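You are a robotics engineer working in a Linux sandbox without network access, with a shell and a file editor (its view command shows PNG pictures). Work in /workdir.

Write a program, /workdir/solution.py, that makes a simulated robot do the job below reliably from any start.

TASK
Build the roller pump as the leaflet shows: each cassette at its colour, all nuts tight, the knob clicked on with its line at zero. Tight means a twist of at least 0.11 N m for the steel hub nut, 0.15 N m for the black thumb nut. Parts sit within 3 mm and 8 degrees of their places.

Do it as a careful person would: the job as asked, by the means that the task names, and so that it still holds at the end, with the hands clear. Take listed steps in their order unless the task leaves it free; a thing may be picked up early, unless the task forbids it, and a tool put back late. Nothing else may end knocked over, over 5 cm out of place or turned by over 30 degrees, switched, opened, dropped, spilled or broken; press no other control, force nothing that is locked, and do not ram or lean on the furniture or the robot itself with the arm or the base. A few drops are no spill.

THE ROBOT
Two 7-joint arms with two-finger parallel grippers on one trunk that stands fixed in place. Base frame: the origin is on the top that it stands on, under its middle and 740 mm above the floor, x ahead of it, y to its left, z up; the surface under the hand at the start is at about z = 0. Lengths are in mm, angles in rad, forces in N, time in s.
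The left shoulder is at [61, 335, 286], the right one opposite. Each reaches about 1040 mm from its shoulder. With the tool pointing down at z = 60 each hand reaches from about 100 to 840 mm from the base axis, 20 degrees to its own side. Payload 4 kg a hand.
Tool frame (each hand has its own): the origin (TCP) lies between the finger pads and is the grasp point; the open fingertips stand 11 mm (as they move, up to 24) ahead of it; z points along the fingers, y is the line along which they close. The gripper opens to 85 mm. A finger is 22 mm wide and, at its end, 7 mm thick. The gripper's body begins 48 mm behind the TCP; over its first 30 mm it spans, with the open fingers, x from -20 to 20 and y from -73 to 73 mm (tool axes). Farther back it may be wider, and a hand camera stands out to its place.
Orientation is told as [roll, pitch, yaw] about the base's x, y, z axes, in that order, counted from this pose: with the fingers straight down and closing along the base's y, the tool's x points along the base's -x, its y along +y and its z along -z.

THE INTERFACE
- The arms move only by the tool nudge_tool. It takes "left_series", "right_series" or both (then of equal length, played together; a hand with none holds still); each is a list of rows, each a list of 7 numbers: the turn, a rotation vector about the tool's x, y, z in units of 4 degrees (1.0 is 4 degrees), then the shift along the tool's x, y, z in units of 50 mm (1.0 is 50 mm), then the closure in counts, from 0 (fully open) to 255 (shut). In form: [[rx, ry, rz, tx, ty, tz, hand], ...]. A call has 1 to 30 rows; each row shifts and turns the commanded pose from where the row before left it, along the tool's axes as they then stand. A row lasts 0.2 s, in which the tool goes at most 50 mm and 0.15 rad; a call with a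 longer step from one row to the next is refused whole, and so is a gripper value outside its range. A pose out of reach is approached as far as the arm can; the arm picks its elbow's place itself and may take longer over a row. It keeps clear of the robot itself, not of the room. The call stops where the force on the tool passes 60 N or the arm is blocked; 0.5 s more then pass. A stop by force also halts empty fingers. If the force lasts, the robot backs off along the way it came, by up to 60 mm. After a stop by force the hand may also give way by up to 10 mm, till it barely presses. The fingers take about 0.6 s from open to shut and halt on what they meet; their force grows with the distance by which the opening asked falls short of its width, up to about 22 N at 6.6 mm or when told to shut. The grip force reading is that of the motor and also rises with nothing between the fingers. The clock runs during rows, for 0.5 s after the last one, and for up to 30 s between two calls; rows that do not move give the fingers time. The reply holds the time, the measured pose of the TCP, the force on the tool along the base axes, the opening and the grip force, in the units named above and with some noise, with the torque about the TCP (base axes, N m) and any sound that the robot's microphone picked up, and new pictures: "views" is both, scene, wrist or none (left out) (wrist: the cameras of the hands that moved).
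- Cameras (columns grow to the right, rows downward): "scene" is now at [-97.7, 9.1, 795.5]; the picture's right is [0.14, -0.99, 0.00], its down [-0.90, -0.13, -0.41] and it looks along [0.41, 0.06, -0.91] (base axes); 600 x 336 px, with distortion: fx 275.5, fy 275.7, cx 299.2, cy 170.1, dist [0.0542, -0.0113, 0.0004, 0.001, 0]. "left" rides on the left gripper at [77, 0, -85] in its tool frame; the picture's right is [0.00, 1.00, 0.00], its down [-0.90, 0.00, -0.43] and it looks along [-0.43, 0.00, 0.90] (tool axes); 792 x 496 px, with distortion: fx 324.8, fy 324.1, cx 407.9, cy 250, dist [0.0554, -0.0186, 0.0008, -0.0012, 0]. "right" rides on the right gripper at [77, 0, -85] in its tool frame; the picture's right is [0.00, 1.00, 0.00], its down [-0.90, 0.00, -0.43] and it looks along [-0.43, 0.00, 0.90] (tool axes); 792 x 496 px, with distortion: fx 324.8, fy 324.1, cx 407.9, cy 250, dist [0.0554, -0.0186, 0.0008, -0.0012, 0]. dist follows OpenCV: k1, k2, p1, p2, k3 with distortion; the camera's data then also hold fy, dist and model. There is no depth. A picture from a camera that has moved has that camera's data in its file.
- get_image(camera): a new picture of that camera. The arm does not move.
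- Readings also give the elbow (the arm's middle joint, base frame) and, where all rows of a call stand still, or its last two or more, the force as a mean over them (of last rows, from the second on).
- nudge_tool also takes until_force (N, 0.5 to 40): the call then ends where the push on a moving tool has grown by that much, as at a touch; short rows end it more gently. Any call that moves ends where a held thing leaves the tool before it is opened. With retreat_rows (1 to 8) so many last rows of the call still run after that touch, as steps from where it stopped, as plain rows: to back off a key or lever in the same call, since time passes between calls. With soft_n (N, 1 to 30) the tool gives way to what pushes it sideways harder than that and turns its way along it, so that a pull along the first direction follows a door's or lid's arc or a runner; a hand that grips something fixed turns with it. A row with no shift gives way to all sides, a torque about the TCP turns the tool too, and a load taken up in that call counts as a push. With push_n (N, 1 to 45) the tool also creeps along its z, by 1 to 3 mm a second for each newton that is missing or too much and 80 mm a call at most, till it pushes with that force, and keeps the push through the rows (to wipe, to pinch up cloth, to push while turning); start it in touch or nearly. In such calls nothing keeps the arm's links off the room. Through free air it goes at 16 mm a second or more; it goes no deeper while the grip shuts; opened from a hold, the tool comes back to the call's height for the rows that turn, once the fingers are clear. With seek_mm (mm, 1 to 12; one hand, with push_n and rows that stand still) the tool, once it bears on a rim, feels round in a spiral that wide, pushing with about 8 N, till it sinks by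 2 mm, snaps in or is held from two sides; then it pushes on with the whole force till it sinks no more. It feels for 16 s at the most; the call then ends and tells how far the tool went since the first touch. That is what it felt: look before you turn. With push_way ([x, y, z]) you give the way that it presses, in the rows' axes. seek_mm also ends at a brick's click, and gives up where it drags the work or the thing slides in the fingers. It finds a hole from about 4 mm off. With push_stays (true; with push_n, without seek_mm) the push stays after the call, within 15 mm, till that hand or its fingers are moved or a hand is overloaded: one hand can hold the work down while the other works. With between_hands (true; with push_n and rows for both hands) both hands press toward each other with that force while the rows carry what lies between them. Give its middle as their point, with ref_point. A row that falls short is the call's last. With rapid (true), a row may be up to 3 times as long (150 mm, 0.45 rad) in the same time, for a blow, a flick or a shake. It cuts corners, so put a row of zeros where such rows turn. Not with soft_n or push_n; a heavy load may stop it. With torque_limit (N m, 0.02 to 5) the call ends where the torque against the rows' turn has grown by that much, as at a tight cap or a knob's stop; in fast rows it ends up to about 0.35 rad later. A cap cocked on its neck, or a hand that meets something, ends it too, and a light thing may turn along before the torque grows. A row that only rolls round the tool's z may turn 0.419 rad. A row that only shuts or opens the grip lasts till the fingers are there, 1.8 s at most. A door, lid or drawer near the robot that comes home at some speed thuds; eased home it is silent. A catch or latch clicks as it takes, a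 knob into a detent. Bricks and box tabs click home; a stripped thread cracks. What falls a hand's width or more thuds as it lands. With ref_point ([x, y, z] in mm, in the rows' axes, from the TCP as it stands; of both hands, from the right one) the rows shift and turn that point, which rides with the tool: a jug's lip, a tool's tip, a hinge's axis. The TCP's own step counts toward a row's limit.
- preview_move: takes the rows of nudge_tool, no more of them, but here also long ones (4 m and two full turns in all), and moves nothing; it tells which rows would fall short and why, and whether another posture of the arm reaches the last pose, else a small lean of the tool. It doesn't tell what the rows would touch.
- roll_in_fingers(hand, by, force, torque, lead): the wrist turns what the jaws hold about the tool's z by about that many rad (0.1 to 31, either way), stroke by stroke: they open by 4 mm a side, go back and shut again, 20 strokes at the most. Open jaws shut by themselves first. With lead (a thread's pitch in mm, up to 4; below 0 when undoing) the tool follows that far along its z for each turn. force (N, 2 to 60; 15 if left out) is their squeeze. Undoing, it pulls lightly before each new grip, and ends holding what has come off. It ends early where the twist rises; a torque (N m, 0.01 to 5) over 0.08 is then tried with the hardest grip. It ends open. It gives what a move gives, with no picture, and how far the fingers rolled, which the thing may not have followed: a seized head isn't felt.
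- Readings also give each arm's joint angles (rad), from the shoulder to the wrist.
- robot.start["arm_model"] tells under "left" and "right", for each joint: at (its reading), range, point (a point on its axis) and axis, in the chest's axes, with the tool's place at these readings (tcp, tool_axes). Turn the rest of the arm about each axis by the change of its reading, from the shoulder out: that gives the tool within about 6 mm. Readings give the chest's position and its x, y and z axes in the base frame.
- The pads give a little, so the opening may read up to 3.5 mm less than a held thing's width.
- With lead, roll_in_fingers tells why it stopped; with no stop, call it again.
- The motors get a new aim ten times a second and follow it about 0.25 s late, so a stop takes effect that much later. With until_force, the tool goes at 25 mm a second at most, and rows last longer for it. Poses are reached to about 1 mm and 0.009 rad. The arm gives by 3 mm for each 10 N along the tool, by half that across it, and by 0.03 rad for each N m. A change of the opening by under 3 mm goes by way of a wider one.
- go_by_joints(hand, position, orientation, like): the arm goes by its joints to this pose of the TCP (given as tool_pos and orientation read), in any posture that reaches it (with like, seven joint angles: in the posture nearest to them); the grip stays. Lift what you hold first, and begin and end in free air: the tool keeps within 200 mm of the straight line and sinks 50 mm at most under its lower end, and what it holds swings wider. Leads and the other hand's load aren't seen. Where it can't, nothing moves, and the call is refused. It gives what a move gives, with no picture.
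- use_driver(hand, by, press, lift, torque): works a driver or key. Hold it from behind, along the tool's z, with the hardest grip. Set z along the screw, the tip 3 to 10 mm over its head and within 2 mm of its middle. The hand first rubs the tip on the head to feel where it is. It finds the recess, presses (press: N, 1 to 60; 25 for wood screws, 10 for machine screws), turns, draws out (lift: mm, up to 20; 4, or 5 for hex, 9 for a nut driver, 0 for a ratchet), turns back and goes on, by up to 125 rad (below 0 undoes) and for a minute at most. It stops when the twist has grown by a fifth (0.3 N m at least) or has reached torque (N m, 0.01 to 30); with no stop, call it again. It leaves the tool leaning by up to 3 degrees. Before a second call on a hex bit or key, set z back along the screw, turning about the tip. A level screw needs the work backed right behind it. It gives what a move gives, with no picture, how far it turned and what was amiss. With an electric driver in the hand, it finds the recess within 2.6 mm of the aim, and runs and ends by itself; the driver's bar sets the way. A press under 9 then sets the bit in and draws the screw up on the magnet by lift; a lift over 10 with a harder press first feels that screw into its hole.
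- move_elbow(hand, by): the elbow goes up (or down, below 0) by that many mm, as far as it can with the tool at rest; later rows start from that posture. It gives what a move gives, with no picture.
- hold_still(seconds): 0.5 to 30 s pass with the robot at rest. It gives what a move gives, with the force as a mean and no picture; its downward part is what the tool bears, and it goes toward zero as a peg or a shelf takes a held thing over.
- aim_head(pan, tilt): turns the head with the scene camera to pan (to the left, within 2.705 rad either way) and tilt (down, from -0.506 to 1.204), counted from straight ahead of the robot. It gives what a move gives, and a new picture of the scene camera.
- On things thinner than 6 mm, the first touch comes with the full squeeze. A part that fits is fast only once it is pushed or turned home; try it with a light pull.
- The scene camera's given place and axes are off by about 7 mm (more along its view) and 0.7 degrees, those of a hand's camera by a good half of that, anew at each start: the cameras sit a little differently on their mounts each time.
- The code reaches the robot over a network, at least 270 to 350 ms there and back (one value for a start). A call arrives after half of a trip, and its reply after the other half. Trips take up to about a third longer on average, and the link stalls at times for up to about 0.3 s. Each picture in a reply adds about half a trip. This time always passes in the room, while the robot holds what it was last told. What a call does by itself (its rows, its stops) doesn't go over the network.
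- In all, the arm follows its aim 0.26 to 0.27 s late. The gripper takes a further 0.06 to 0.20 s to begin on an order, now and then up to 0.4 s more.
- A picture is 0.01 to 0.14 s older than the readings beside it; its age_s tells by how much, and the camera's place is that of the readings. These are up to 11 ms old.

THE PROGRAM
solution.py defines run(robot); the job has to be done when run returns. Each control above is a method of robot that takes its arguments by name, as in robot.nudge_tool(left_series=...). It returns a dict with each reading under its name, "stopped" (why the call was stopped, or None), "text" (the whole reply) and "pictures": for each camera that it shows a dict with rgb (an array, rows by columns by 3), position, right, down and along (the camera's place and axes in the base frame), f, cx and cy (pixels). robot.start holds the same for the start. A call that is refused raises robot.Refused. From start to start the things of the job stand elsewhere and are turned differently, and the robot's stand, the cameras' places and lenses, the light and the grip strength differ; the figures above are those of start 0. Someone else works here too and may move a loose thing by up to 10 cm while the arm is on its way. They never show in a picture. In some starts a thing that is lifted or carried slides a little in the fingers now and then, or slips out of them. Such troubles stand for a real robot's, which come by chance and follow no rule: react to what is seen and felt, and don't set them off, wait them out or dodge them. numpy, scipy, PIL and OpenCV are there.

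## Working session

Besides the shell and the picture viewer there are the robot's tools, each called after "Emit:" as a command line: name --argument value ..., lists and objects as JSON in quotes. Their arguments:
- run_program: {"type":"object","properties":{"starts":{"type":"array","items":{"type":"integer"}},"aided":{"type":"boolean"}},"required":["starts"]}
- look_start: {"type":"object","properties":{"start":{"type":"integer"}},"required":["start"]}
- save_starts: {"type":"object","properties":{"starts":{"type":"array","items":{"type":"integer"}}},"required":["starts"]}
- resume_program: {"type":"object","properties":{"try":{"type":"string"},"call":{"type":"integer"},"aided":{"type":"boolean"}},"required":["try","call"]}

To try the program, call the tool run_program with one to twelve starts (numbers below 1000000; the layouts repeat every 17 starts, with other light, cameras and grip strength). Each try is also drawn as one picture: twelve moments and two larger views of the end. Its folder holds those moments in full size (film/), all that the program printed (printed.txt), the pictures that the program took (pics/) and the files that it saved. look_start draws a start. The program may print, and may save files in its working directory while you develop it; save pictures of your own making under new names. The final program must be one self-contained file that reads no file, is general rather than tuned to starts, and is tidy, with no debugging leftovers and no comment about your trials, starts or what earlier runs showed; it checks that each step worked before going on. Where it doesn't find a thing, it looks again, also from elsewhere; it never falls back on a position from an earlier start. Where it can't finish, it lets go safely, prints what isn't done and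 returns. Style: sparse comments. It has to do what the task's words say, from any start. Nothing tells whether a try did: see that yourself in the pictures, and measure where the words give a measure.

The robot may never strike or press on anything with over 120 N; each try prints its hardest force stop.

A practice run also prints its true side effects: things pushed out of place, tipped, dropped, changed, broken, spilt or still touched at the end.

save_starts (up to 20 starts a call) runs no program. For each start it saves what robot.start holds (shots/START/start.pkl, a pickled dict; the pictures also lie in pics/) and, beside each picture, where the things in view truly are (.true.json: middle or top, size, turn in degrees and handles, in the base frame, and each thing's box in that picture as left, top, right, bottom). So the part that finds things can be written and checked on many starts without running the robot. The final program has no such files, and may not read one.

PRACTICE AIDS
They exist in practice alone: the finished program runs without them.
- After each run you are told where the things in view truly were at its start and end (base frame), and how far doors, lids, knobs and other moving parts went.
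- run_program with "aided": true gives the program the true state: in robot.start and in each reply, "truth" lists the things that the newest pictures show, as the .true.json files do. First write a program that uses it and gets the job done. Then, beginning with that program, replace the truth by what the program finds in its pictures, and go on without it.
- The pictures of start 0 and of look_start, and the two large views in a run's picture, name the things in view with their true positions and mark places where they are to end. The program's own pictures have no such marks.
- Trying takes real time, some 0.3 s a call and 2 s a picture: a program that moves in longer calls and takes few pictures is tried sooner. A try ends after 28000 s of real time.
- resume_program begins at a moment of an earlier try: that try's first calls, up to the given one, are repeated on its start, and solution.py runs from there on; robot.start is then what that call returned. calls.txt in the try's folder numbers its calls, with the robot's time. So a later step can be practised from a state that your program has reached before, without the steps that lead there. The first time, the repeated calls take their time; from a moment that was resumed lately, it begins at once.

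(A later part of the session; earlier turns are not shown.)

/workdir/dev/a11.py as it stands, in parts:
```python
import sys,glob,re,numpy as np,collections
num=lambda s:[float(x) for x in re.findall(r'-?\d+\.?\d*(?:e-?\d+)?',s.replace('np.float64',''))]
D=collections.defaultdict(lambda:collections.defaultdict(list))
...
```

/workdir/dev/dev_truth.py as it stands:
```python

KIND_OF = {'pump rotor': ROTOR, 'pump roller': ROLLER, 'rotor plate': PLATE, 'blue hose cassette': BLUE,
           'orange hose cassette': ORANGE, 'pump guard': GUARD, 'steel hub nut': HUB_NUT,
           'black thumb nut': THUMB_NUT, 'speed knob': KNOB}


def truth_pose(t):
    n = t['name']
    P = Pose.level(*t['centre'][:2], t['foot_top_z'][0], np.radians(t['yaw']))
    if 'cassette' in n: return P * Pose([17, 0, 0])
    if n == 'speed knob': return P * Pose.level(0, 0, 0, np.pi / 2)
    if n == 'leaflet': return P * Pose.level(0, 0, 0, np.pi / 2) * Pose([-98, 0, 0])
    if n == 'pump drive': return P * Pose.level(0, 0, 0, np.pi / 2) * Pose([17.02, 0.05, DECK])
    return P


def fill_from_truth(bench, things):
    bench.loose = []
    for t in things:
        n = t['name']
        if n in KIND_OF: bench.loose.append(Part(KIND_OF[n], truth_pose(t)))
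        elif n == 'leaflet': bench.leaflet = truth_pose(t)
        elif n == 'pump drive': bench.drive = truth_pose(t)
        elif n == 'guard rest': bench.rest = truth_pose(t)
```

```bash
cd /workdir/runs; f(){ awk '/DROPPED/{p=NR} {a[NR]=$0} END{for(i=p;i<=NR;i++)print a[i]}' 015_start$1/dbg.txt | grep -vE "stopped in row . \(.* hand\): the force|  at (left|right)" | sed 's/np.float64//g; s/array//g' | cut -c1-170 | head -$2; }; for s in 4 16; do echo == $s; f $s 9; done; for s in 9 12; do echo == $s; f $s 22; done
```

```text
== 4
[217 567] DROPPED guard [ 303.1 -377.1  197.2]
[219 571] suspect guard [ 285.14 -374.56    1.42]
[223 587]   upright 0.69 0.84
[223 587] inspected guard guard 0 [ 285.27 -374.62    1.92] 77.97 0.69 0.84 True
[223 587]    truth ([285.0, -375.0, 5.0], 4)
[223 587] pick orange cassette 0 [ 191.62 -334.59   -0.  ] right 2.89 32 [ 7.62 35.18] 183.45
[225 605] sight [ 0.14 -0.26 -0.  ] 0.12 0.68 0.82
[227 608] close [-0.34  0.31 -0.  ] -0.25 0.81
[230 613] shut 32.70 [-0.12  0.13  1.69] [0.07 0.38 0.  ]
== 16
[72 212] DROPPED guard [ 409.1 -366.3  196.4]
[74 216] suspect guard [ 428.35 -355.25    0.  ]
[78 234]   upright 0.70 0.42
[78 234] inspected guard guard 0 [ 428.37 -355.11   -0.  ] 88.70 0.64 0.42 True
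[78 234]    truth ([428.0, -355.0, 3.0], 0)
Trying again: no hand can
Trying again: no hand can
Trying again: no hand can
Trying again: no hand can
== 9
[185 478] DROPPED hub nut [374.4  52.  184.3]
[193 503] suspect hub nut [768.25 376.41   0.  ]
[195 511] inspected hub nut hub nut 1 [773.45 377.14   0.  ] 2.48 0.13 0.74 False
[195 511]    truth ([374.0, 48.0, 13.0], 90)
[212 570] suspect hub nut [ 301.37 -259.64   60.2 ]
[216 610] inspected hub nut hub nut 2 [ 307.5  -261.05   60.2 ] 6.80 0.29 0.62 False
[216 610]    truth ([374.0, 48.0, 13.0], 90)
[216 610] suspect hub nut [ 375.04 -259.82   60.2 ]
[220 624] inspected hub nut hub nut 2 [ 374.69 -260.57   60.2 ] -0.83 0.22 0.84 False
[220 624]    truth ([374.0, 48.0, 13.0], 90)
[240 714] suspect hub nut [ 150.51 -910.24    0.  ]
   <244 move_elbow> right hand out of reach, approached as far as the arm can: row 1
   <246 move_elbow> right hand out of reach, approached as far as the arm can: row 1
[248 740] inspected hub nut hub nut 2 [ 149.84 -921.95    0.  ] -25.35 0.19 0.53 False
[248 740]    truth ([374.0, 48.0, 13.0], 90)
[248 740] suspect hub nut [-50.55 -47.71  -0.  ]
[248 740] risk inf [-1.88  0.65 -0.23  2.19  0.86 -0.37 -0.22]
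No look from there: no free way for the right hand
[251 753] risk 1.24 [-2.16  0.56 -0.61  2.14  1.14 -0.11 -0.5 ]
   <252 move_elbow> right hand out of reach, approached as far as the arm can: row 1
[253 762] risk inf [ 0.45  0.43  0.8   1.11 -0.31  1.7  -0.27]
No look from there: no free way for the left hand
== 12
[136 361] DROPPED hub nut [422.5 102.5 149.5]
[138 366] suspect hub nut [422.12 101.5    0.  ]
[142 377] inspected hub nut hub nut 3 [422.26 101.4   -0.  ] -0.00 0.47 0.47 True
[142 377]    truth ([422.0, 102.0, 7.0], 180)
[142 377] pick hub nut 3 [422.26 101.4   -0.  ] left 12.26 24 [-54.56  31.5 ] 302.66
   <144 move_elbow> left hand out of reach, approached as far as the arm can: row 1
[146 403] sight [ 0.04  0.96 -0.  ] 0.00 0.50 0.46
[148 406] close [-0.19 -0.08  0.  ] -0.00 0.63
[152 412] shut 24.70 [ 0.21 -0.27  0.1 ] [ 0.03 -0.14  0.35]
[152 412] held [-12.44   0.13  23.56] [ 0.17 -0.07  0.18] [-0.    1.38  0.  ] 0.63
[157 423] set down [422.5  102.5   11.82] [ 0.26 -0.46  1.56] [-0.1 -0.2  1. ]
[163 437] inspected hub nut hub nut 2 [409.82 106.81   0.  ] 32.71 0.27 0.97 False
[163 437]    truth ([410.0, 107.0, 13.0], 90)
   <171 move_elbow> left hand out of reach, approached as far as the arm can: row 1
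[173 470] suspect hub nut [764.33 549.18   0.  ]
[175 477] inspected hub nut hub nut 1 [775.23 542.59   0.  ] -28.97 0.11 0.79 False
[175 477]    truth ([410.0, 107.0, 13.0], 90)
[192 531] suspect hub nut [306.07 -36.67  60.2 ]
[196 570] inspected hub nut hub nut 2 [303.12 -36.97  60.2 ] -174.62 0.22 0.70 False
[196 570]    truth ([410.0, 107.0, 13.0], 90)
[196 570] suspect hub nut [ 306.14 -159.63   60.2 ]
[200 583] inspected hub nut hub nut 2 [ 305.61 -160.01   60.2 ] -3.08 0.24 0.76 False
```

```bash
cd /workdir/runs; for s in 1 7 8 2 13; do echo == $s; grep -E "DROPPED|pick|Trying|inspected|truth|risk|No look" 015_start$s/dbg.txt | sed 's/np.float64//g; s/array//g' | awk '/DROPPED/{n++} {a[NR]=$0; g[NR]=n; c[n]++} END{for(i=1;i<=NR;i++) if(c[g[i]]>9) print a[i]}' | cut -c1-130 | head -26; done
```

```text
== 1
[133 319] DROPPED thumb nut [ 382.5 -423.6  156.3]
[139 335] inspected thumb nut thumb nut 3 [ 334.85 -506.09   -0.  ] -0.00 0.66 0.76 True
[139 335]    truth ([335.0, -506.0, 7.0], 180)
[139 335] pick thumb nut 3 [ 334.85 -506.09   -0.  ] left 10.37 24 [-62.35 -36.  ] 161.84
Trying again: the fingers met something at the thumb nut
[149 390] pick thumb nut 3 [ 334.27 -505.59   -0.  ] right 8.72 24 [0. 0.] 177.39
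[170 460] inspected thumb nut thumb nut 3 [ 332.56 -500.56   -0.  ] -0.00 0.66 0.74 True
[170 460]    truth ([332.0, -500.0, 7.0], 180)
[170 460] pick thumb nut 3 [ 332.56 -500.56   -0.  ] right 8.74 24 [0. 0.] 177.98
[191 529] inspected thumb nut thumb nut 3 [ 334.83 -500.63   -0.  ] -0.00 0.66 0.75 True
[191 529]    truth ([335.0, -501.0, 7.0], 180)
[191 529] pick thumb nut 3 [ 334.83 -500.63   -0.  ] right 8.73 24 [0. 0.] 178.18
[209 594] inspected thumb nut thumb nut 3 [ 333.05 -500.08   -0.  ] -0.00 0.65 0.77 True
[209 594]    truth ([333.0, -500.0, 7.0], 180)
[209 594] pick thumb nut 3 [ 333.05 -500.08   -0.  ] right 8.74 24 [0. 0.] 178.10
[228 660] inspected thumb nut thumb nut 3 [ 333.69 -499.81   -0.  ] -0.00 0.65 0.80 True
[228 660]    truth []
[228 660] pick thumb nut 3 [ 333.69 -499.81   -0.  ] right 8.74 24 [0. 0.] 178.20
[248 726] inspected thumb nut thumb nut 3 [ 331.78 -499.93   -0.  ] -0.00 0.67 0.74 True
[248 726]    truth []
[248 726] pick thumb nut 3 [ 331.78 -499.93   -0.  ] right 11.02 24 [ 9. -0.] 230.38
[273 803] inspected thumb nut thumb nut 1 [ 514.97 -438.81    0.  ] -118.56 0.25 0.93 False
[273 803]    truth ([508.0, -446.0, 7.0], 0)
[279 820] inspected thumb nut thumb nut 0 [ 507.58 -445.51    0.  ] -0.00 0.73 0.97 True
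[279 820]    truth ([508.0, -446.0, 7.0], 0)
== 7
[66 209] DROPPED blue cassette [ 279.9 -201.1  199.8]
[72 226] inspected blue cassette blue cassette 2 [ 358.09 -147.68   -0.  ] 75.91 0.69 0.99 True
[72 226]    truth ([359.0, -144.0, 18.0], 180)
[72 226] pick blue cassette 2 [ 358.09 -147.68   -0.  ] right 15.67 52 [-17.46   4.38] 144.11
[99 317] inspected blue cassette blue cassette 1 [509.84 478.11   0.  ] -133.67 0.61 0.89 True
[99 317]    truth ([510.0, 478.0, 29.0], 90)
[99 317] pick blue cassette 1 [509.84 478.11   0.  ] left 17.17 52 [ 19.53 -18.65] 138.83
[123 387] inspected blue cassette blue cassette 2 [481.96 435.82  -0.  ] 136.85 0.67 0.95 True
[123 387]    truth ([480.0, 438.0, 18.0], 180)
[123 387] pick blue cassette 2 [481.96 435.82  -0.  ] left 19.81 52 [-30.78 -32.83] 87.19
[150 449] inspected blue cassette blue cassette 1 [445.26 452.44  -0.  ] -102.96 0.57 0.93 True
[150 449]    truth ([445.0, 452.0, 29.0], 90)
[150 449] pick blue cassette 1 [445.26 452.44  -0.  ] left 20.19 52 [26.31 -6.05] 278.32
[167 501] risk 0.79 [ 0.64  1.15 -0.86  0.79  0.84  1.09 -0.19]
[172 515] inspected blue cassette blue cassette 2 [ 551.38 -323.57   -0.  ] 167.38 0.76 0.89 True
[172 515]    truth ([548.0, -323.0, 18.0], 180)
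[172 515] pick blue cassette 2 [ 551.38 -323.57   -0.  ] right 17.77 52 [ -7.86 -35.13] 200.68
[193 565] inspected blue cassette blue cassette 1 [ 462.7  -394.06    0.  ] -131.98 0.59 1.00 True
[193 565]    truth ([463.0, -394.0, 29.0], 90)
[193 565] pick blue cassette 1 [ 462.7  -394.06    0.  ] right 20.27 52 [ 26.76 -24.08] 273.26
[217 622] inspected blue cassette blue cassette 0 [ 471.7  -393.29   -0.  ] -72.16 0.71 0.99 True
[217 622]    truth ([466.0, -377.0, 18.0], 0)
== 8
[90 271] DROPPED blue cassette [534.5 281.6 165.8]
[96 294] inspected blue cassette blue cassette 1 [496.11 269.9   -0.  ] -91.01 0.54 0.97 True
[96 294]    truth ([496.0, 270.0, 29.0], 90)
[96 294] pick blue cassette 1 [496.11 269.9   -0.  ] left 8.12 57.18 [0. 0.] 203.14
Trying again: the blue cassette was not gripped
[114 351] inspected blue cassette blue cassette 1 [491.13 271.16  -0.  ] -121.24 0.55 0.98 True
[114 351]    truth ([491.0, 271.0, 29.0], 90)
[114 351] pick blue cassette 1 [491.13 271.16  -0.  ] left 15.41 52 [15.39 -9.33] 98.43
[134 410] inspected blue cassette blue cassette 2 [510.44 301.31  -0.  ] 89.28 0.68 0.96 True
[134 410]    truth ([510.0, 305.0, 18.0], 180)
[134 410] pick blue cassette 2 [510.44 301.31  -0.  ] left 19.73 52 [-45.     0.57] 113.31
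[156 473] inspected blue cassette blue cassette 1 [510.83 298.92  -0.  ] -90.68 0.54 0.97 True
[156 473]    truth ([511.0, 299.0, 29.0], 90)
[156 473] pick blue cassette 1 [510.83 298.92  -0.  ] left 8.05 57.18 [0. 0.] 206.72
Trying again: the blue cassette was not gripped
[173 520] inspected blue cassette blue cassette 1 [511.01 299.56  -0.  ] -120.02 0.55 0.94 True
[173 520]    truth ([511.0, 300.0, 29.0], 90)
[173 520] pick blue cassette 1 [511.01 299.56  -0.  ] left 18.99 52 [15.59 -9.01] 281.86
[193 577] inspected blue cassette blue cassette 0 [ 429.49 -484.71   -0.  ] -59.74 0.69 0.85 True
[193 577]    truth ([421.0, -470.0, 18.0], 0)
== 2
[68 190] DROPPED hub nut [402.5 -42.4 150.1]
[78 211] inspected hub nut hub nut 3 [388.26 -29.09  -0.  ] -0.00 0.55 0.52 True
[78 211]    truth ([388.0, -29.0, 7.0], 180)
[78 211] pick hub nut 3 [388.26 -29.09  -0.  ] right 10.34 24 [-7.79 -4.5 ] 109.23
[87 254] risk 0.50 [ 0.81  0.57 -0.1   1.7   0.25  0.94  1.03]
[104 289] inspected hub nut hub nut 2 [449.58 299.61   0.  ] -153.40 0.35 0.81 True
[104 289]    truth ([446.0, 296.0, 12.0], 90)
[104 289] pick hub nut 2 [449.58 299.61   0.  ] right 13.90 24 [ 16.12 -32.19] 222.00
[123 342] inspected hub nut hub nut 3 [456.07 297.72  -0.  ] -0.00 0.50 0.71 True
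[123 342]    truth ([456.0, 298.0, 7.0], 180)
[123 342] pick hub nut 3 [456.07 297.72  -0.  ] left 12.58 24 [ 54.56 -31.5 ] 71.35
[151 407] inspected hub nut hub nut 2 [452.87 315.74   0.  ] -120.14 0.38 0.72 True
[151 407]    truth ([453.0, 316.0, 13.0], 90)
[151 407] pick hub nut 2 [452.87 315.74   0.  ] left 17.77 24 [15.57 -9.04] 282.58
[172 454] inspected hub nut hub nut 0 [365.39 249.8    0.  ] 0.00 0.58 0.92 True
[172 454]    truth ([365.0, 250.0, 7.0], 0)
[172 454] pick knob 0 [483.37 126.98  -0.  ] left 13.93 26 [0. 0.] 182.12
== 13
[48 141] DROPPED roller [ 383.6 -327.3  153.6]
[55 158] inspected roller roller 1 [ 342.42 -270.64   -0.  ] -115.54 0.57 0.93 True
[55 158]    truth ([342.0, -270.0, 7.0], 90)
[55 158] pick roller 1 [ 342.42 -270.64   -0.  ] left -6.71 22.74 [-0.  0.] 290.70
[76 219] inspected roller roller 1 [411.68 246.52  -0.  ] -22.70 0.50 0.91 True
[76 219]    truth ([411.0, 247.0, 7.0], 90)
[76 219] pick roller 1 [411.68 246.52  -0.  ] left 5.19 14.70 [0. 0.] 189.27
[98 268] inspected roller roller 0 [406.89 260.7   -0.  ] -0.00 0.69 0.96 True
[98 268]    truth ([407.0, 261.0, 9.0], 180)
[98 268] pick hub nut 0 [338.7  250.06  -0.  ] left 14.74 24 [-0. -0.] 163.96
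[135 350] DROPPED knob [ 385.5 -328.3  152.2]
[141 364] inspected knob knob 2 [ 361.66 -415.01   -0.  ] -0.00 0.77 0.99 True
[141 364]    truth ([361.0, -415.0, 9.0], 180)
[141 364] pick knob 2 [ 361.66 -415.01   -0.  ] right 20.43 26 [27. -0.] 232.03
[166 431] inspected knob knob 1 [ 336.63 -444.43    0.  ] -90.42 0.64 0.96 True
[166 431]    truth ([336.0, -444.0, 13.0], 90)
[166 431] pick knob 1 [ 336.63 -444.43    0.  ] right 20.01 26 [18.   -0.13] 231.70
[189 498] inspected knob knob 2 [310.59 497.61   0.  ] -0.02 0.39 0.99 True
[189 498]    truth ([310.0, 499.0, 9.0], 0)
[189 498] pick knob 2 [310.59 497.61   0.  ] left 20.47 26 [ 0.01 27.  ] 202.71
[219 568] inspected knob knob 1 [362.42 437.77   0.  ] -89.67 0.57 0.99 True
[219 568]    truth ([363.0, 438.0, 13.0], 90)
[219 568] pick knob 1 [362.42 437.77   0.  ] left 20.30 26 [36.   0.2] 253.17
[243 617] inspected knob knob 0 [334.74 334.26  -0.  ] 40.53 0.64 0.99 True
[243 617]    truth ([335.0, 335.0, 9.0], 0)
```

```bash
cd /workdir/dev; ls -la; wc -l p[0-9]_*.py; cat build.sh
```

```text
total 41760
drwxr-xr-x 4 agent agent     4096 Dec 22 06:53 .
drwxr-xr-x 7 agent agent     4096 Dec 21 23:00 ..
-rw-r--r-- 1 agent agent      537 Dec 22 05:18 a1.py
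-rw-r--r-- 1 agent agent      554 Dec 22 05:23 a10.py
-rw-r--r-- 1 agent agent     1523 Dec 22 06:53 a11.py
-rw-r--r-- 1 agent agent     1017 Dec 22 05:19 a2.py
-rw-r--r-- 1 agent agent      813 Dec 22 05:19 a3.py
-rw-r--r-- 1 agent agent      778 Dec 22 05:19 a4.py
-rw-r--r-- 1 agent agent     1215 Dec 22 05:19 a5.py
-rw-r--r-- 1 agent agent      352 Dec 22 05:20 a6.py
-rw-r--r-- 1 agent agent     1000 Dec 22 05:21 a7.py
-rw-r--r-- 1 agent agent      737 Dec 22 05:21 a8.py
-rw-r--r-- 1 agent agent     1181 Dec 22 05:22 a9.py
-rwxr-xr-x 1 agent agent      254 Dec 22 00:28 build.sh
-rw-r--r-- 1 agent agent     2241 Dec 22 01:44 c1.py
-rw-r--r-- 1 agent agent      293 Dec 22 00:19 cal006.pkl
-rw-r--r-- 1 agent agent     2483 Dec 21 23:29 cal1.py
-rw-r--r-- 1 agent agent      628 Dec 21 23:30 cal2.py
-rw-r--r-- 1 agent agent     3936 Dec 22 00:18 calcache.pkl
-rw-r--r-- 1 agent agent 31432576 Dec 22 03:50 cases.pkl
-rw-r--r-- 1 agent agent     1051 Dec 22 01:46 d1.py
-rw-r--r-- 1 agent agent     2027 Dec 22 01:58 d2.py
-rw-r--r-- 1 agent agent     1036 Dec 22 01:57 d3.py
-rw-r--r-- 1 agent agent      827 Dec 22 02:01 d4.py
-rw-r--r-- 1 agent agent     2064 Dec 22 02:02 d5.py
-rw-r--r-- 1 agent agent     2420 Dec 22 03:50 data.py
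-rw-r--r-- 1 agent agent     8648 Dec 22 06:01 dbg.txt
-rw-r--r-- 1 agent agent     3582 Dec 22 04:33 dev_tail.py
-rw-r--r-- 1 agent agent     1047 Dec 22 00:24 dev_truth.py
-rw-r--r-- 1 agent agent      316 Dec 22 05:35 ed.py
-rw-r--r-- 1 agent agent     1727 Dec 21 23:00 ex1.py
-rw-r--r-- 1 agent agent     2277 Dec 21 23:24 ex2.py
-rw-r--r-- 1 agent agent      863 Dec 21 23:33 ex3.py
-rw-r--r-- 1 agent agent     2534 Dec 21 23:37 ex4.py
-rw-r--r-- 1 agent agent     1284 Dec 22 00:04 ex5.py
-rw-r--r-- 1 agent agent      992 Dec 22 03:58 fk.py
-rw-r--r-- 1 agent agent    39943 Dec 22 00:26 layouts.pkl
-rw-r--r-- 1 agent agent     2617 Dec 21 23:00 lib0.py
-rw-r--r-- 1 agent agent     4041 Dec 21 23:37 lib1.py
-rw-r--r-- 1 agent agent      897 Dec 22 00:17 m1.py
-rw-r--r-- 1 agent agent      329 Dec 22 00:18 m2.py
-rw-r--r-- 1 agent agent      439 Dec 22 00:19 m3.py
-rw-r--r-- 1 agent agent     2224 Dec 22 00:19 m4.py
-rw-r--r-- 1 agent agent     1711 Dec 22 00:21 m5.py
-rw-r--r-- 1 agent agent      843 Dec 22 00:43 m6.py
-rw-r--r-- 1 agent agent     1867 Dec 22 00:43 m7.py
-rw-r--r-- 1 agent agent      548 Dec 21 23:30 meas1.py
-rw-r--r-- 1 agent agent      281 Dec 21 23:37 meas2.py
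-rw-r--r-- 1 agent agent     3221 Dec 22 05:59 mock.py
-rw-r--r-- 1 agent agent      550 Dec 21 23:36 mont.py
-rw-r--r-- 1 agent agent 10794051 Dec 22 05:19 moves.pkl
drwxr-xr-x 2 agent agent     4096 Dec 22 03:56 old
drwxr-xr-x 2 agent agent     4096 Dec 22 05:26 old13
-rw-r--r-- 1 agent agent     8841 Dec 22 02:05 old_p6_job.txt
-rw-r--r-- 1 agent agent     2748 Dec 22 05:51 p0_head.py
-rw-r--r-- 1 agent agent    12583 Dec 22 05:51 p1_vision.py
-rw-r--r-- 1 agent agent    16165 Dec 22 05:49 p2_parts.py
-rw-r--r-- 1 agent agent    10003 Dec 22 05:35 p3_arm.py
-rw-r--r-- 1 agent agent    13545 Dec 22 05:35 p4_search.py
-rw-r--r-- 1 agent agent    16518 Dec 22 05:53 p5_plan.py
-rw-r--r-- 1 agent agent    24939 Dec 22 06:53 p6_job.py
-rw-r--r-- 1 agent agent      292 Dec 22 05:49 prof.py
-rw-r--r-- 1 agent agent      738 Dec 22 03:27 s1.py
-rw-r--r-- 1 agent agent     1295 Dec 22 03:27 s2.py
-rw-r--r-- 1 agent agent     1311 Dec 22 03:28 s3.py
-rw-r--r-- 1 agent agent      879 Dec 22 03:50 s4.py
-rw-r--r-- 1 agent agent      771 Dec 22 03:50 s5.py
-rw-r--r-- 1 agent agent      512 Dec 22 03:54 s6.py
-rw-r--r-- 1 agent agent     1266 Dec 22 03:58 t_fk.py
-rw-r--r-- 1 agent agent     1266 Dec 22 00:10 t_geo.py
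-rw-r--r-- 1 agent agent     2633 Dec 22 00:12 t_geo2.py
-rw-r--r-- 1 agent agent     1391 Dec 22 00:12 t_geo3.py
-rw-r--r-- 1 agent agent     2009 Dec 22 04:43 t_hand.py
-rw-r--r-- 1 agent agent     1154 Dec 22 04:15 t_id.py
-rw-r--r-- 1 agent agent     3608 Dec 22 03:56 t_lie.py
-rw-r--r-- 1 agent agent     1050 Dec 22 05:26 t_link.py
-rw-r--r-- 1 agent agent     1540 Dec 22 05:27 t_link2.py
-rw-r--r-- 1 agent agent     1564 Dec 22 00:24 t_plan.py
-rw-r--r-- 1 agent agent      589 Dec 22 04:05 t_r.py
-rw-r--r-- 1 agent agent     1281 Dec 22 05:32 t_riv.py
-rw-r--r-- 1 agent agent     4654 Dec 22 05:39 t_stat.py
-rw-r--r-- 1 agent agent     1910 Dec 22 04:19 t_sus.py
-rw-r--r-- 1 agent agent      483 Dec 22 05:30 t_tab.py
-rw-r--r-- 1 agent agent      453 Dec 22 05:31 t_tab2.py
-rw-r--r-- 1 agent agent     1042 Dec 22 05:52 t_why.py
-rw-r--r-- 1 agent agent      317 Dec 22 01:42 v1.py
-rw-r--r-- 1 agent agent      247 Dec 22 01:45 v2.py
-rw-r--r-- 1 agent agent     2474 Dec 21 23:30 vis0.py
-rw-r--r-- 1 agent agent      877 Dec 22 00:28 x1.py
-rw-r--r-- 1 agent agent      291 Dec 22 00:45 x2.py
-rw-r--r-- 1 agent agent      293 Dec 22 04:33 x3.py
-rw-r--r-- 1 agent agent     2963 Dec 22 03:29 x4.py
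-rw-r--r-- 1 agent agent     1428 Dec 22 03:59 x5.py
-rw-r--r-- 1 agent agent     2989 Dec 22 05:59 x6.py
-rw-r--r-- 1 agent agent      240 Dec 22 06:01 x7.py
   95 p0_head.py
  263 p1_vision.py
  319 p2_parts.py
  210 p3_arm.py
  265 p4_search.py
  308 p5_plan.py
  503 p6_job.py
 1963 total
#!/bin/bash
# build.sh experiment.py  -> dev solution
cd /workdir/dev
cat $(ls p[0-9]_*.py) dev_truth.py dev_tail.py $1 > ../solution.py
python -m pyflakes ../solution.py 2>/dev/null; python -c "import ast;ast.parse(open('/workdir/solution.py').read())"
```

```bash
cd /workdir/dev; cat p0_*.py p1_*.py
```

```text
"""Builds the roller pump in the order of its leaflet."""
from copy import copy
from functools import cached_property
from itertools import accumulate, chain, islice, product

import cv2
import numpy as np
from scipy.spatial import cKDTree
from scipy.spatial.transform import Rotation

TAU = 2 * np.pi
UP = np.array([0.0, 0.0, 1.0])
FLIP = np.diag([-1.0, 1.0, -1.0])
UPPER_ARM, FOREARM, WRIST = 421.0, 314.5, 310.0
CAM_AT = np.array([77.0, 0.0, -85.0])
CAM_TILT = np.radians(25.5)
CAM_AXES = np.array([[0, 1, 0], [-np.cos(CAM_TILT), 0, -np.sin(CAM_TILT)],
                     [-np.sin(CAM_TILT), 0, np.cos(CAM_TILT)]]).T


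# ---------------------------------------------------------------- geometry

def norm(v):
    return float(np.linalg.norm(v))


def turn(vector):
    return Rotation.from_rotvec(vector).as_matrix()


def turn_of(matrix):
    axis = (matrix - matrix.T)[[2, 0, 1], [1, 2, 0]] / 2 + [0, 0, 1e-12]
    return axis * np.arctan2(norm(axis), (matrix.trace() - 1) / 2) / norm(axis)


def about_z(angle):
    c, s = np.cos(angle), np.sin(angle)
    return np.array([[c, -s, 0], [s, c, 0], [0, 0, 1.0]])


def wrap(angle, period=TAU):
    return (angle + period / 2) % period - period / 2


def attitude(yaw, lean=(0.0, 0.0)):
    """Tool axes: fingers down, turned by yaw, then leant about a level axis."""
    return turn([lean[0], lean[1], 0]) @ about_z(yaw) @ FLIP


def yaw_and_lean(axes):
    pivot = np.cross(-UP, axes[:, 2])
    lean = pivot * np.arctan2(norm(pivot), -axes[2, 2]) / max(norm(pivot), 1e-9)
    level = turn(-lean) @ axes @ FLIP
    return np.arctan2(level[1, 0], level[0, 0]), lean[:2]


def tip_reach(width):
    """How far the fingertips stand ahead of the TCP at this opening."""
    return 11.2 + 0.925 * (np.sqrt(57.15 ** 2 - (width / 2 - 4.9) ** 2) - 43.0)


class Pose:
    def __init__(self, pos, axes=None):
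        self.pos = np.array(pos, float)
        self.axes = np.eye(3) if axes is None else axes

    @classmethod
    def level(cls, x, y, z, yaw):
        return cls([x, y, z], about_z(yaw))

    @property
    def yaw(self):
        return np.arctan2(self.axes[1, 0], self.axes[0, 0])

    def __mul__(self, other):
        return Pose(self.out(other.pos), self.axes @ other.axes)

    def inverse(self):
        return Pose(-self.axes.T @ self.pos, self.axes.T)

    def out(self, points):
        return np.asarray(points, float) @ self.axes.T + self.pos

    def into(self, points):
        return (np.asarray(points, float) - self.pos) @ self.axes

    def raised(self, by):
        return Pose(self.pos + by * UP, self.axes)

    def lifted(self, z):
        return self.raised(max(0.0, z - self.pos[2]))

    def backed(self, by):
        return Pose(self.out([0, 0, -by]), self.axes)


# ---------------------------------------------------------------- pictures

def tool_pose(reply, hand):
    angles = reply[hand + '_orientation']
    return Pose(reply[hand + '_tool_pos'], Rotation.from_euler('xyz', angles).as_matrix() @ FLIP)


def camera_mount(error):
    return Pose(CAM_AT + error[:3], CAM_AXES @ turn(error[3:]))


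class Camera:
    """A hand camera: its pose in the tool frame, and the bias of its reported axes."""

    def __init__(self):
        self.mount = camera_mount(np.zeros(6))
        self.biases, self.bias = [], np.eye(3)


class View:
    def __init__(self, reply, hand, camera):
        pic = reply['pictures'][hand]
        self.camera, self.width = camera, reply[hand + '_width']
        self.rgb = pic['rgb'].astype(np.float32)
        self.lens = np.array([[pic['f'], 0, pic['cx']], [0, pic['fy'], pic['cy']], [0, 0, 1.0]])
        self.dist = np.array(pic['dist'], float)
        self.read = tool_pose(reply, hand)
        told = np.array([pic['right'], pic['down'], pic['along']]).T
        self.told = Rotation.from_matrix(told @ CAM_AXES.T).as_matrix()
        if len(camera.biases) < 8:
            camera.biases.append(turn_of(self.read.axes @ self.told.T))
            camera.bias = turn(np.mean(camera.biases, 0))
        self.clear = self.beside_gripper()

    @property
    def tool(self):
        # The camera's reported axes are finer than the tool's orientation reading.
        return Pose(self.read.pos, self.camera.bias @ self.told)

    @property
    def eye(self):
        return self.tool * self.camera.mount

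    def pixels(self, q):
        depth = np.maximum(q[..., 2], 1e-3)
        x, y = np.clip(q[..., 0] / depth, -1.6, 1.6), np.clip(q[..., 1] / depth, -1.2, 1.2)
        k1, k2, p1, p2, k3 = self.dist
        r2 = x * x + y * y
        k = 1 + r2 * (k1 + r2 * (k2 + r2 * k3))
        u = x * k + 2 * p1 * x * y + p2 * (r2 + 2 * x * x)
        v = y * k + p1 * (r2 + 2 * y * y) + 2 * p2 * x * y
        return np.stack([u, v], -1) * self.lens.diagonal()[:2] + self.lens[:2, 2]

    def project(self, points):
        return self.pixels(self.eye.into(points))

    def on_level(self, uv, z):
        flat = cv2.undistortPoints(np.array(uv, float).reshape(-1, 1, 2), self.lens, self.dist)[:, 0]
        eye = self.eye
        rays = np.c_[flat, np.ones(len(flat))] @ eye.axes.T
        return eye.pos + rays * ((z - eye.pos[2]) / np.minimum(rays[:, 2], -1e-3))[:, None]

    def sample(self, uv, image=None):
        image = self.rgb if image is None else image
        grid = np.atleast_3d(uv.reshape(-1, 1, 2) if uv.ndim < 3 else uv).astype(np.float32)
        found = cv2.remap(image, grid, None, cv2.INTER_LINEAR) if grid.size else np.zeros(0)
        return found.reshape(uv.shape[:-1] + image.shape[2:])

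    def cover(self, mask, uv):
        hull = cv2.convexHull(np.round(uv).astype(np.int32))
        cv2.fillConvexPoly(mask, hull, 0)

    def beside_gripper(self):
        """1 where the picture shows the room, 0 on the gripper and at the border."""
        mask = np.zeros(self.rgb.shape[:2], np.float32)
        mask[2:-2, 2:-2] = 1
        mount = self.camera.mount
        for box in gripper_boxes(self.width)[:9]:
            self.cover(mask, self.pixels(mount.into(box[:3] + CORNERS * box[3:6])))
        return mask

    def shows(self, points, screens):
        inside = self.sample(self.project(points), self.clear) > 0.99
        inside[inside] = ~hidden(self.eye.pos, points[inside], screens)
        return inside

    @cached_property
    def tint(self):
        """Log lightness, red over green and blue over green, against the table round about."""
        r, g, b = cv2.split(np.log(cv2.GaussianBlur(self.rgb, (0, 0), 0.8) + 10))
        tint = cv2.merge([(r + g + b) / 3, r - g, b - g])
        small, clear = tint[::4, ::4], self.clear[::4, ::4] > 0
        bluish = small[..., 2] - small[..., 1]
        low, high = np.percentile(bluish[clear], [70, 90])
        table = np.median(small[clear & (bluish >= low) & (bluish <= high)], 0)
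        ground = table
        for spread in ([0.6, 0.03, 0.03], [0.15, 0.02, 0.02]):
            weight = (clear * likeness(small, ground, spread))[..., None].astype(np.float32)
            total, count = (np.atleast_3d(cv2.GaussianBlur(a, (0, 0), 10)) for a in (weight * small, weight))
            ground = (total + 0.01 * table) / (count + 0.01)
        return tint - cv2.resize(ground, tint.shape[1::-1])

    @cached_property
    def ridges(self):
        """The edges' direction as a vector of twice the angle, of length 1 where they are sharp."""
        image = np.log(cv2.GaussianBlur(self.rgb, (0, 0), 0.6) + 25)
        dx, dy = (cv2.Sobel(image, cv2.CV_32F, *order, scale=1 / 8) for order in ((1, 0), (0, 1)))
        xx, yy, xy = ((a * b).mean(2) for a, b in ((dx, dx), (dy, dy), (dx, dy)))
        return cv2.GaussianBlur(cv2.merge([xx - yy, 2 * xy]) / (xx + yy + 0.03 ** 2)[..., None], (0, 0), 0.7)


def likeness(tint, colour, spread):
    return np.exp(-0.5 * (((tint - colour) / spread) ** 2).sum(-1))


CORNERS = np.array([[x, y, z] for x in (-1, 1) for y in (-1, 1) for z in (-1, 1)], float)


def gripper_boxes(width):
    """Middle, half size and padding, in the tool frame, of pads, links, body, wrist and camera."""
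    h, tip = width / 2, tip_reach(width)
    fingers = [[0, h + 3.5, tip - 19, 11, 3.8, 19, 0], [0, h + 9, tip - 33, 8, 6, 17, 0],
               [0, h + 15, tip - 48, 19, 14, 12, 1], [0, 0.4 * h + 33, tip - 68, 19, 0.1 * h + 20, 17, 1]]
    rest = [[0, 0, -95, 30, 42, 30, 2], [0, 0, -225, 0, 0, 85, 49], [0, 0, -WRIST, 0, 0, 0, 66],
            [70, 0, -100, 30, 24, 26, 5]]
    return np.array([np.multiply(f, [1, s, 1, 1, 1, 1, 1]) for f in fingers for s in (-1, 1)] + rest)


def clearance(tool, width, points, load=0.0):
    """Least gap between the hand, with a load of that radius, and the points.

    The table counts too, but its height is known so well that a smaller gap will do.
    """
    boxes = gripper_boxes(width)
    if load:
        boxes = np.vstack([boxes, [0, 0, 20, 0.7 * load, 0.7 * load, 14, 0.3 * load]])
    lows = tool.out(boxes[:, :3])[:, 2] - boxes[:, 3:6] @ np.abs(tool.axes[2]) - boxes[:, 6]
    near = tool.into(points[points[:, 2] > lows.min() - (25 if load else 0.3)])
    near = near[(np.abs(near - [0, 0, -160]) < [140, 110, 250]).all(1)]
    gaps = np.linalg.norm(np.maximum(np.abs(near[:, None] - boxes[:, :3]) - boxes[:, 3:6], 0), axis=2) - boxes[:, 6]
    return min(gaps.min(initial=40.0), 12 * lows[:4].min(), 3 * lows[4:12].min())


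def hidden(eye, points, boxes):
    """Which points lie in or behind one of the boxes, each a pose and a half size."""
    behind = np.zeros(len(points), bool)
    for pose, half in boxes:
        start = pose.into(eye)
        rays = pose.into(points) - start + 1e-9
        one, two = (-np.array(half) - start) / rays, (half - start) / rays
        enter, leave = np.minimum(one, two).max(1), np.maximum(one, two).min(1)
        behind |= (enter < leave) & (leave > 0) & (enter < 1)
    return behind


# An outline is a table with a row for each sample of an edge: point, outward normal,
# tangent, and the change of colour expected along the normal (zero for any).
ANY = np.zeros(3)
LIGHTER = np.ones(3) / np.sqrt(3)


def edge_rows(points, normals, tangents, change):
    return np.hstack([points, *(np.broadcast_to(v, points.shape) for v in (normals, tangents, change))])


def circle(x, y, z, radius, change=ANY, span=(0, TAU), gap=1.5):
    count = max(12, int(radius * (span[1] - span[0]) / gap))
    a = span[0] + (np.arange(count) + 0.5) / count * (span[1] - span[0])
    out = np.c_[np.cos(a), np.sin(a), 0 * a]
    return edge_rows([x, y, z] + radius * out, out, np.cross(UP, out), change)


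def line(a, b, change=ANY, gap=1.5):
    """The outward side is on the right, seen from above."""
    a, b = np.array(a, float), np.array(b, float)
    along = (b - a) / norm(b - a)
    t = np.linspace(1.2, norm(b - a) - 1.2, max(2, int(norm(b - a) / gap)))
    return edge_rows(a + t[:, None] * along, np.cross(along, UP), along, change)


def rectangle(x, y, z, half_x, half_y, change=ANY, gap=1.5):
    c = [(x + i * half_x, y + j * half_y, z) for i, j in ((-1, -1), (1, -1), (1, 1), (-1, 1))]
    return np.vstack([line(c[k], c[(k + 1) % 4], change, gap) for k in range(4)])


def flanks(x, y, low, high, radius, eye, change=ANY, gap=1.5):
    """The two sides of an upright cylinder as they show from eye."""
    to_eye = np.array([eye[0] - x, eye[1] - y, 0])
    away = max(norm(to_eye), radius + 0.1)
    z = np.arange(low, high, gap)[:, None] * UP
    sides = [about_z(s * np.arccos(radius / away)) @ to_eye / away for s in (-1, 1)]
    return np.vstack([edge_rows([x, y, 0] + radius * out + z, out, UP, change) for out in sides])


def edge_pixels(view, pose, outline):
    """Pixels and pixel normals of an outline whose pose is given in the camera's frame."""
    q = pose.out(outline[:, :3])
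    uv = view.pixels(q)
    along = view.pixels(q + 0.2 * outline[:, 6:9] @ pose.axes.T) - uv
    out = view.pixels(q + 0.2 * outline[:, 3:6] @ pose.axes.T) - uv
    normal = along[:, ::-1] * [1, -1] / np.maximum(np.linalg.norm(along, axis=1, keepdims=True), 1e-9)
    return uv, normal * np.where((normal * out).sum(1, keepdims=True) < 0, -1, 1)


def edge_strength(view, uv, normal, change, offsets):
    """Relative step of colour across each edge sample, at these offsets in pixels."""
    along = normal[:, ::-1] * [1, -1]
    spots = uv[:, None] + normal[:, None] * offsets[None, :, None]
    inner, outer = (sum(view.sample(spots + (s * normal + t * along)[:, None]) for t in (-0.7, 0.7)) / 2
                    for s in (-0.9, 0.9))
    step = (outer - inner) / ((outer + inner).mean(-1, keepdims=True) / 2 + 25)
    signed = np.maximum((step * change[:, None]).sum(-1), 0)
    return np.where(change.any(1)[:, None], signed, np.linalg.norm(step, axis=-1))


def find_edges(view, uv, normal, change, reach):
    """Offset in pixels to the best edge near each sample, and its weight."""
    offsets = np.arange(-reach - 0.5, reach + 0.75, 0.5)
    strength = cv2.GaussianBlur(edge_strength(view, uv, normal, change, offsets), (5, 1), 1.0)
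    left, mid, right = strength[:, :-2], strength[:, 1:-1], strength[:, 2:]
    peaks = np.where((mid >= left) & (mid > right), mid, 0)
    best = (peaks * np.exp(-0.5 * (offsets[1:-1] / reach) ** 2)).argmax(1)
    l, m, r, height = (a[np.arange(len(uv)), best] for a in (left, mid, right, peaks))
    offset = offsets[best + 1] + 0.25 * np.clip((r - l) / np.maximum(2 * m - l - r, 1e-6), -1, 1)
    return offset, np.clip((height - 0.02) / 0.10, 0, 1)


def fit_outline(views, outline_from, pose_in, start, spread, reaches, first=None):
    """Fits parameters so that an outline lies on the edges in the views.

    pose_in(x, view) is the outline's pose in the camera's frame; spread says how far
    each parameter is likely to be from its start, and first is a better guess if there
    is one. Returns them and the share of the outline in view that lies on an edge.
    """
    start, spread = np.array(start, float), np.array(spread, float)
    x, share = start.copy() if first is None else first, 0.0
    for reach in reaches:
        rows, misses, weights = [], [], []
        for view in views:
            pose = pose_in(x, view)
            outline = outline_from(pose.inverse().pos)
            outline = outline[view.sample(view.pixels(pose.out(outline[:, :3])), view.clear) > 0.99]
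            if len(outline) < 4:
                continue
            uv, normal = edge_pixels(view, pose, outline)
            offset, weight = find_edges(view, uv, normal, outline[:, 9:], reach)
            moved = [view.pixels(pose_in(x + d, view).out(outline[:, :3])) for d in np.diag(spread * 1e-3)]
            rows.append(np.stack([((m - uv) * normal).sum(1) * 1e3 for m in moved], 1))
            misses.append(offset)
            weights.append(weight)
        if not rows:
            return x, 0.0
        jac, miss, weight = np.vstack(rows), np.concatenate(misses), np.concatenate(weights)
        step = np.zeros(len(x))
        for scale in np.geomspace(reach, max(0.35, reach / 6), 6):
            w = weight / (1 + ((miss - jac @ step) / scale) ** 2) ** 2
            step = np.linalg.solve(jac.T @ (jac * w[:, None]) + np.eye(len(x)),
                                   jac.T @ (w * miss) - (x - start) / spread)
        x = x + step * spread
        share = float(np.mean((np.abs(miss - jac @ step) < 0.9) * np.minimum(1, 2 * weight)))
    return x, share
```

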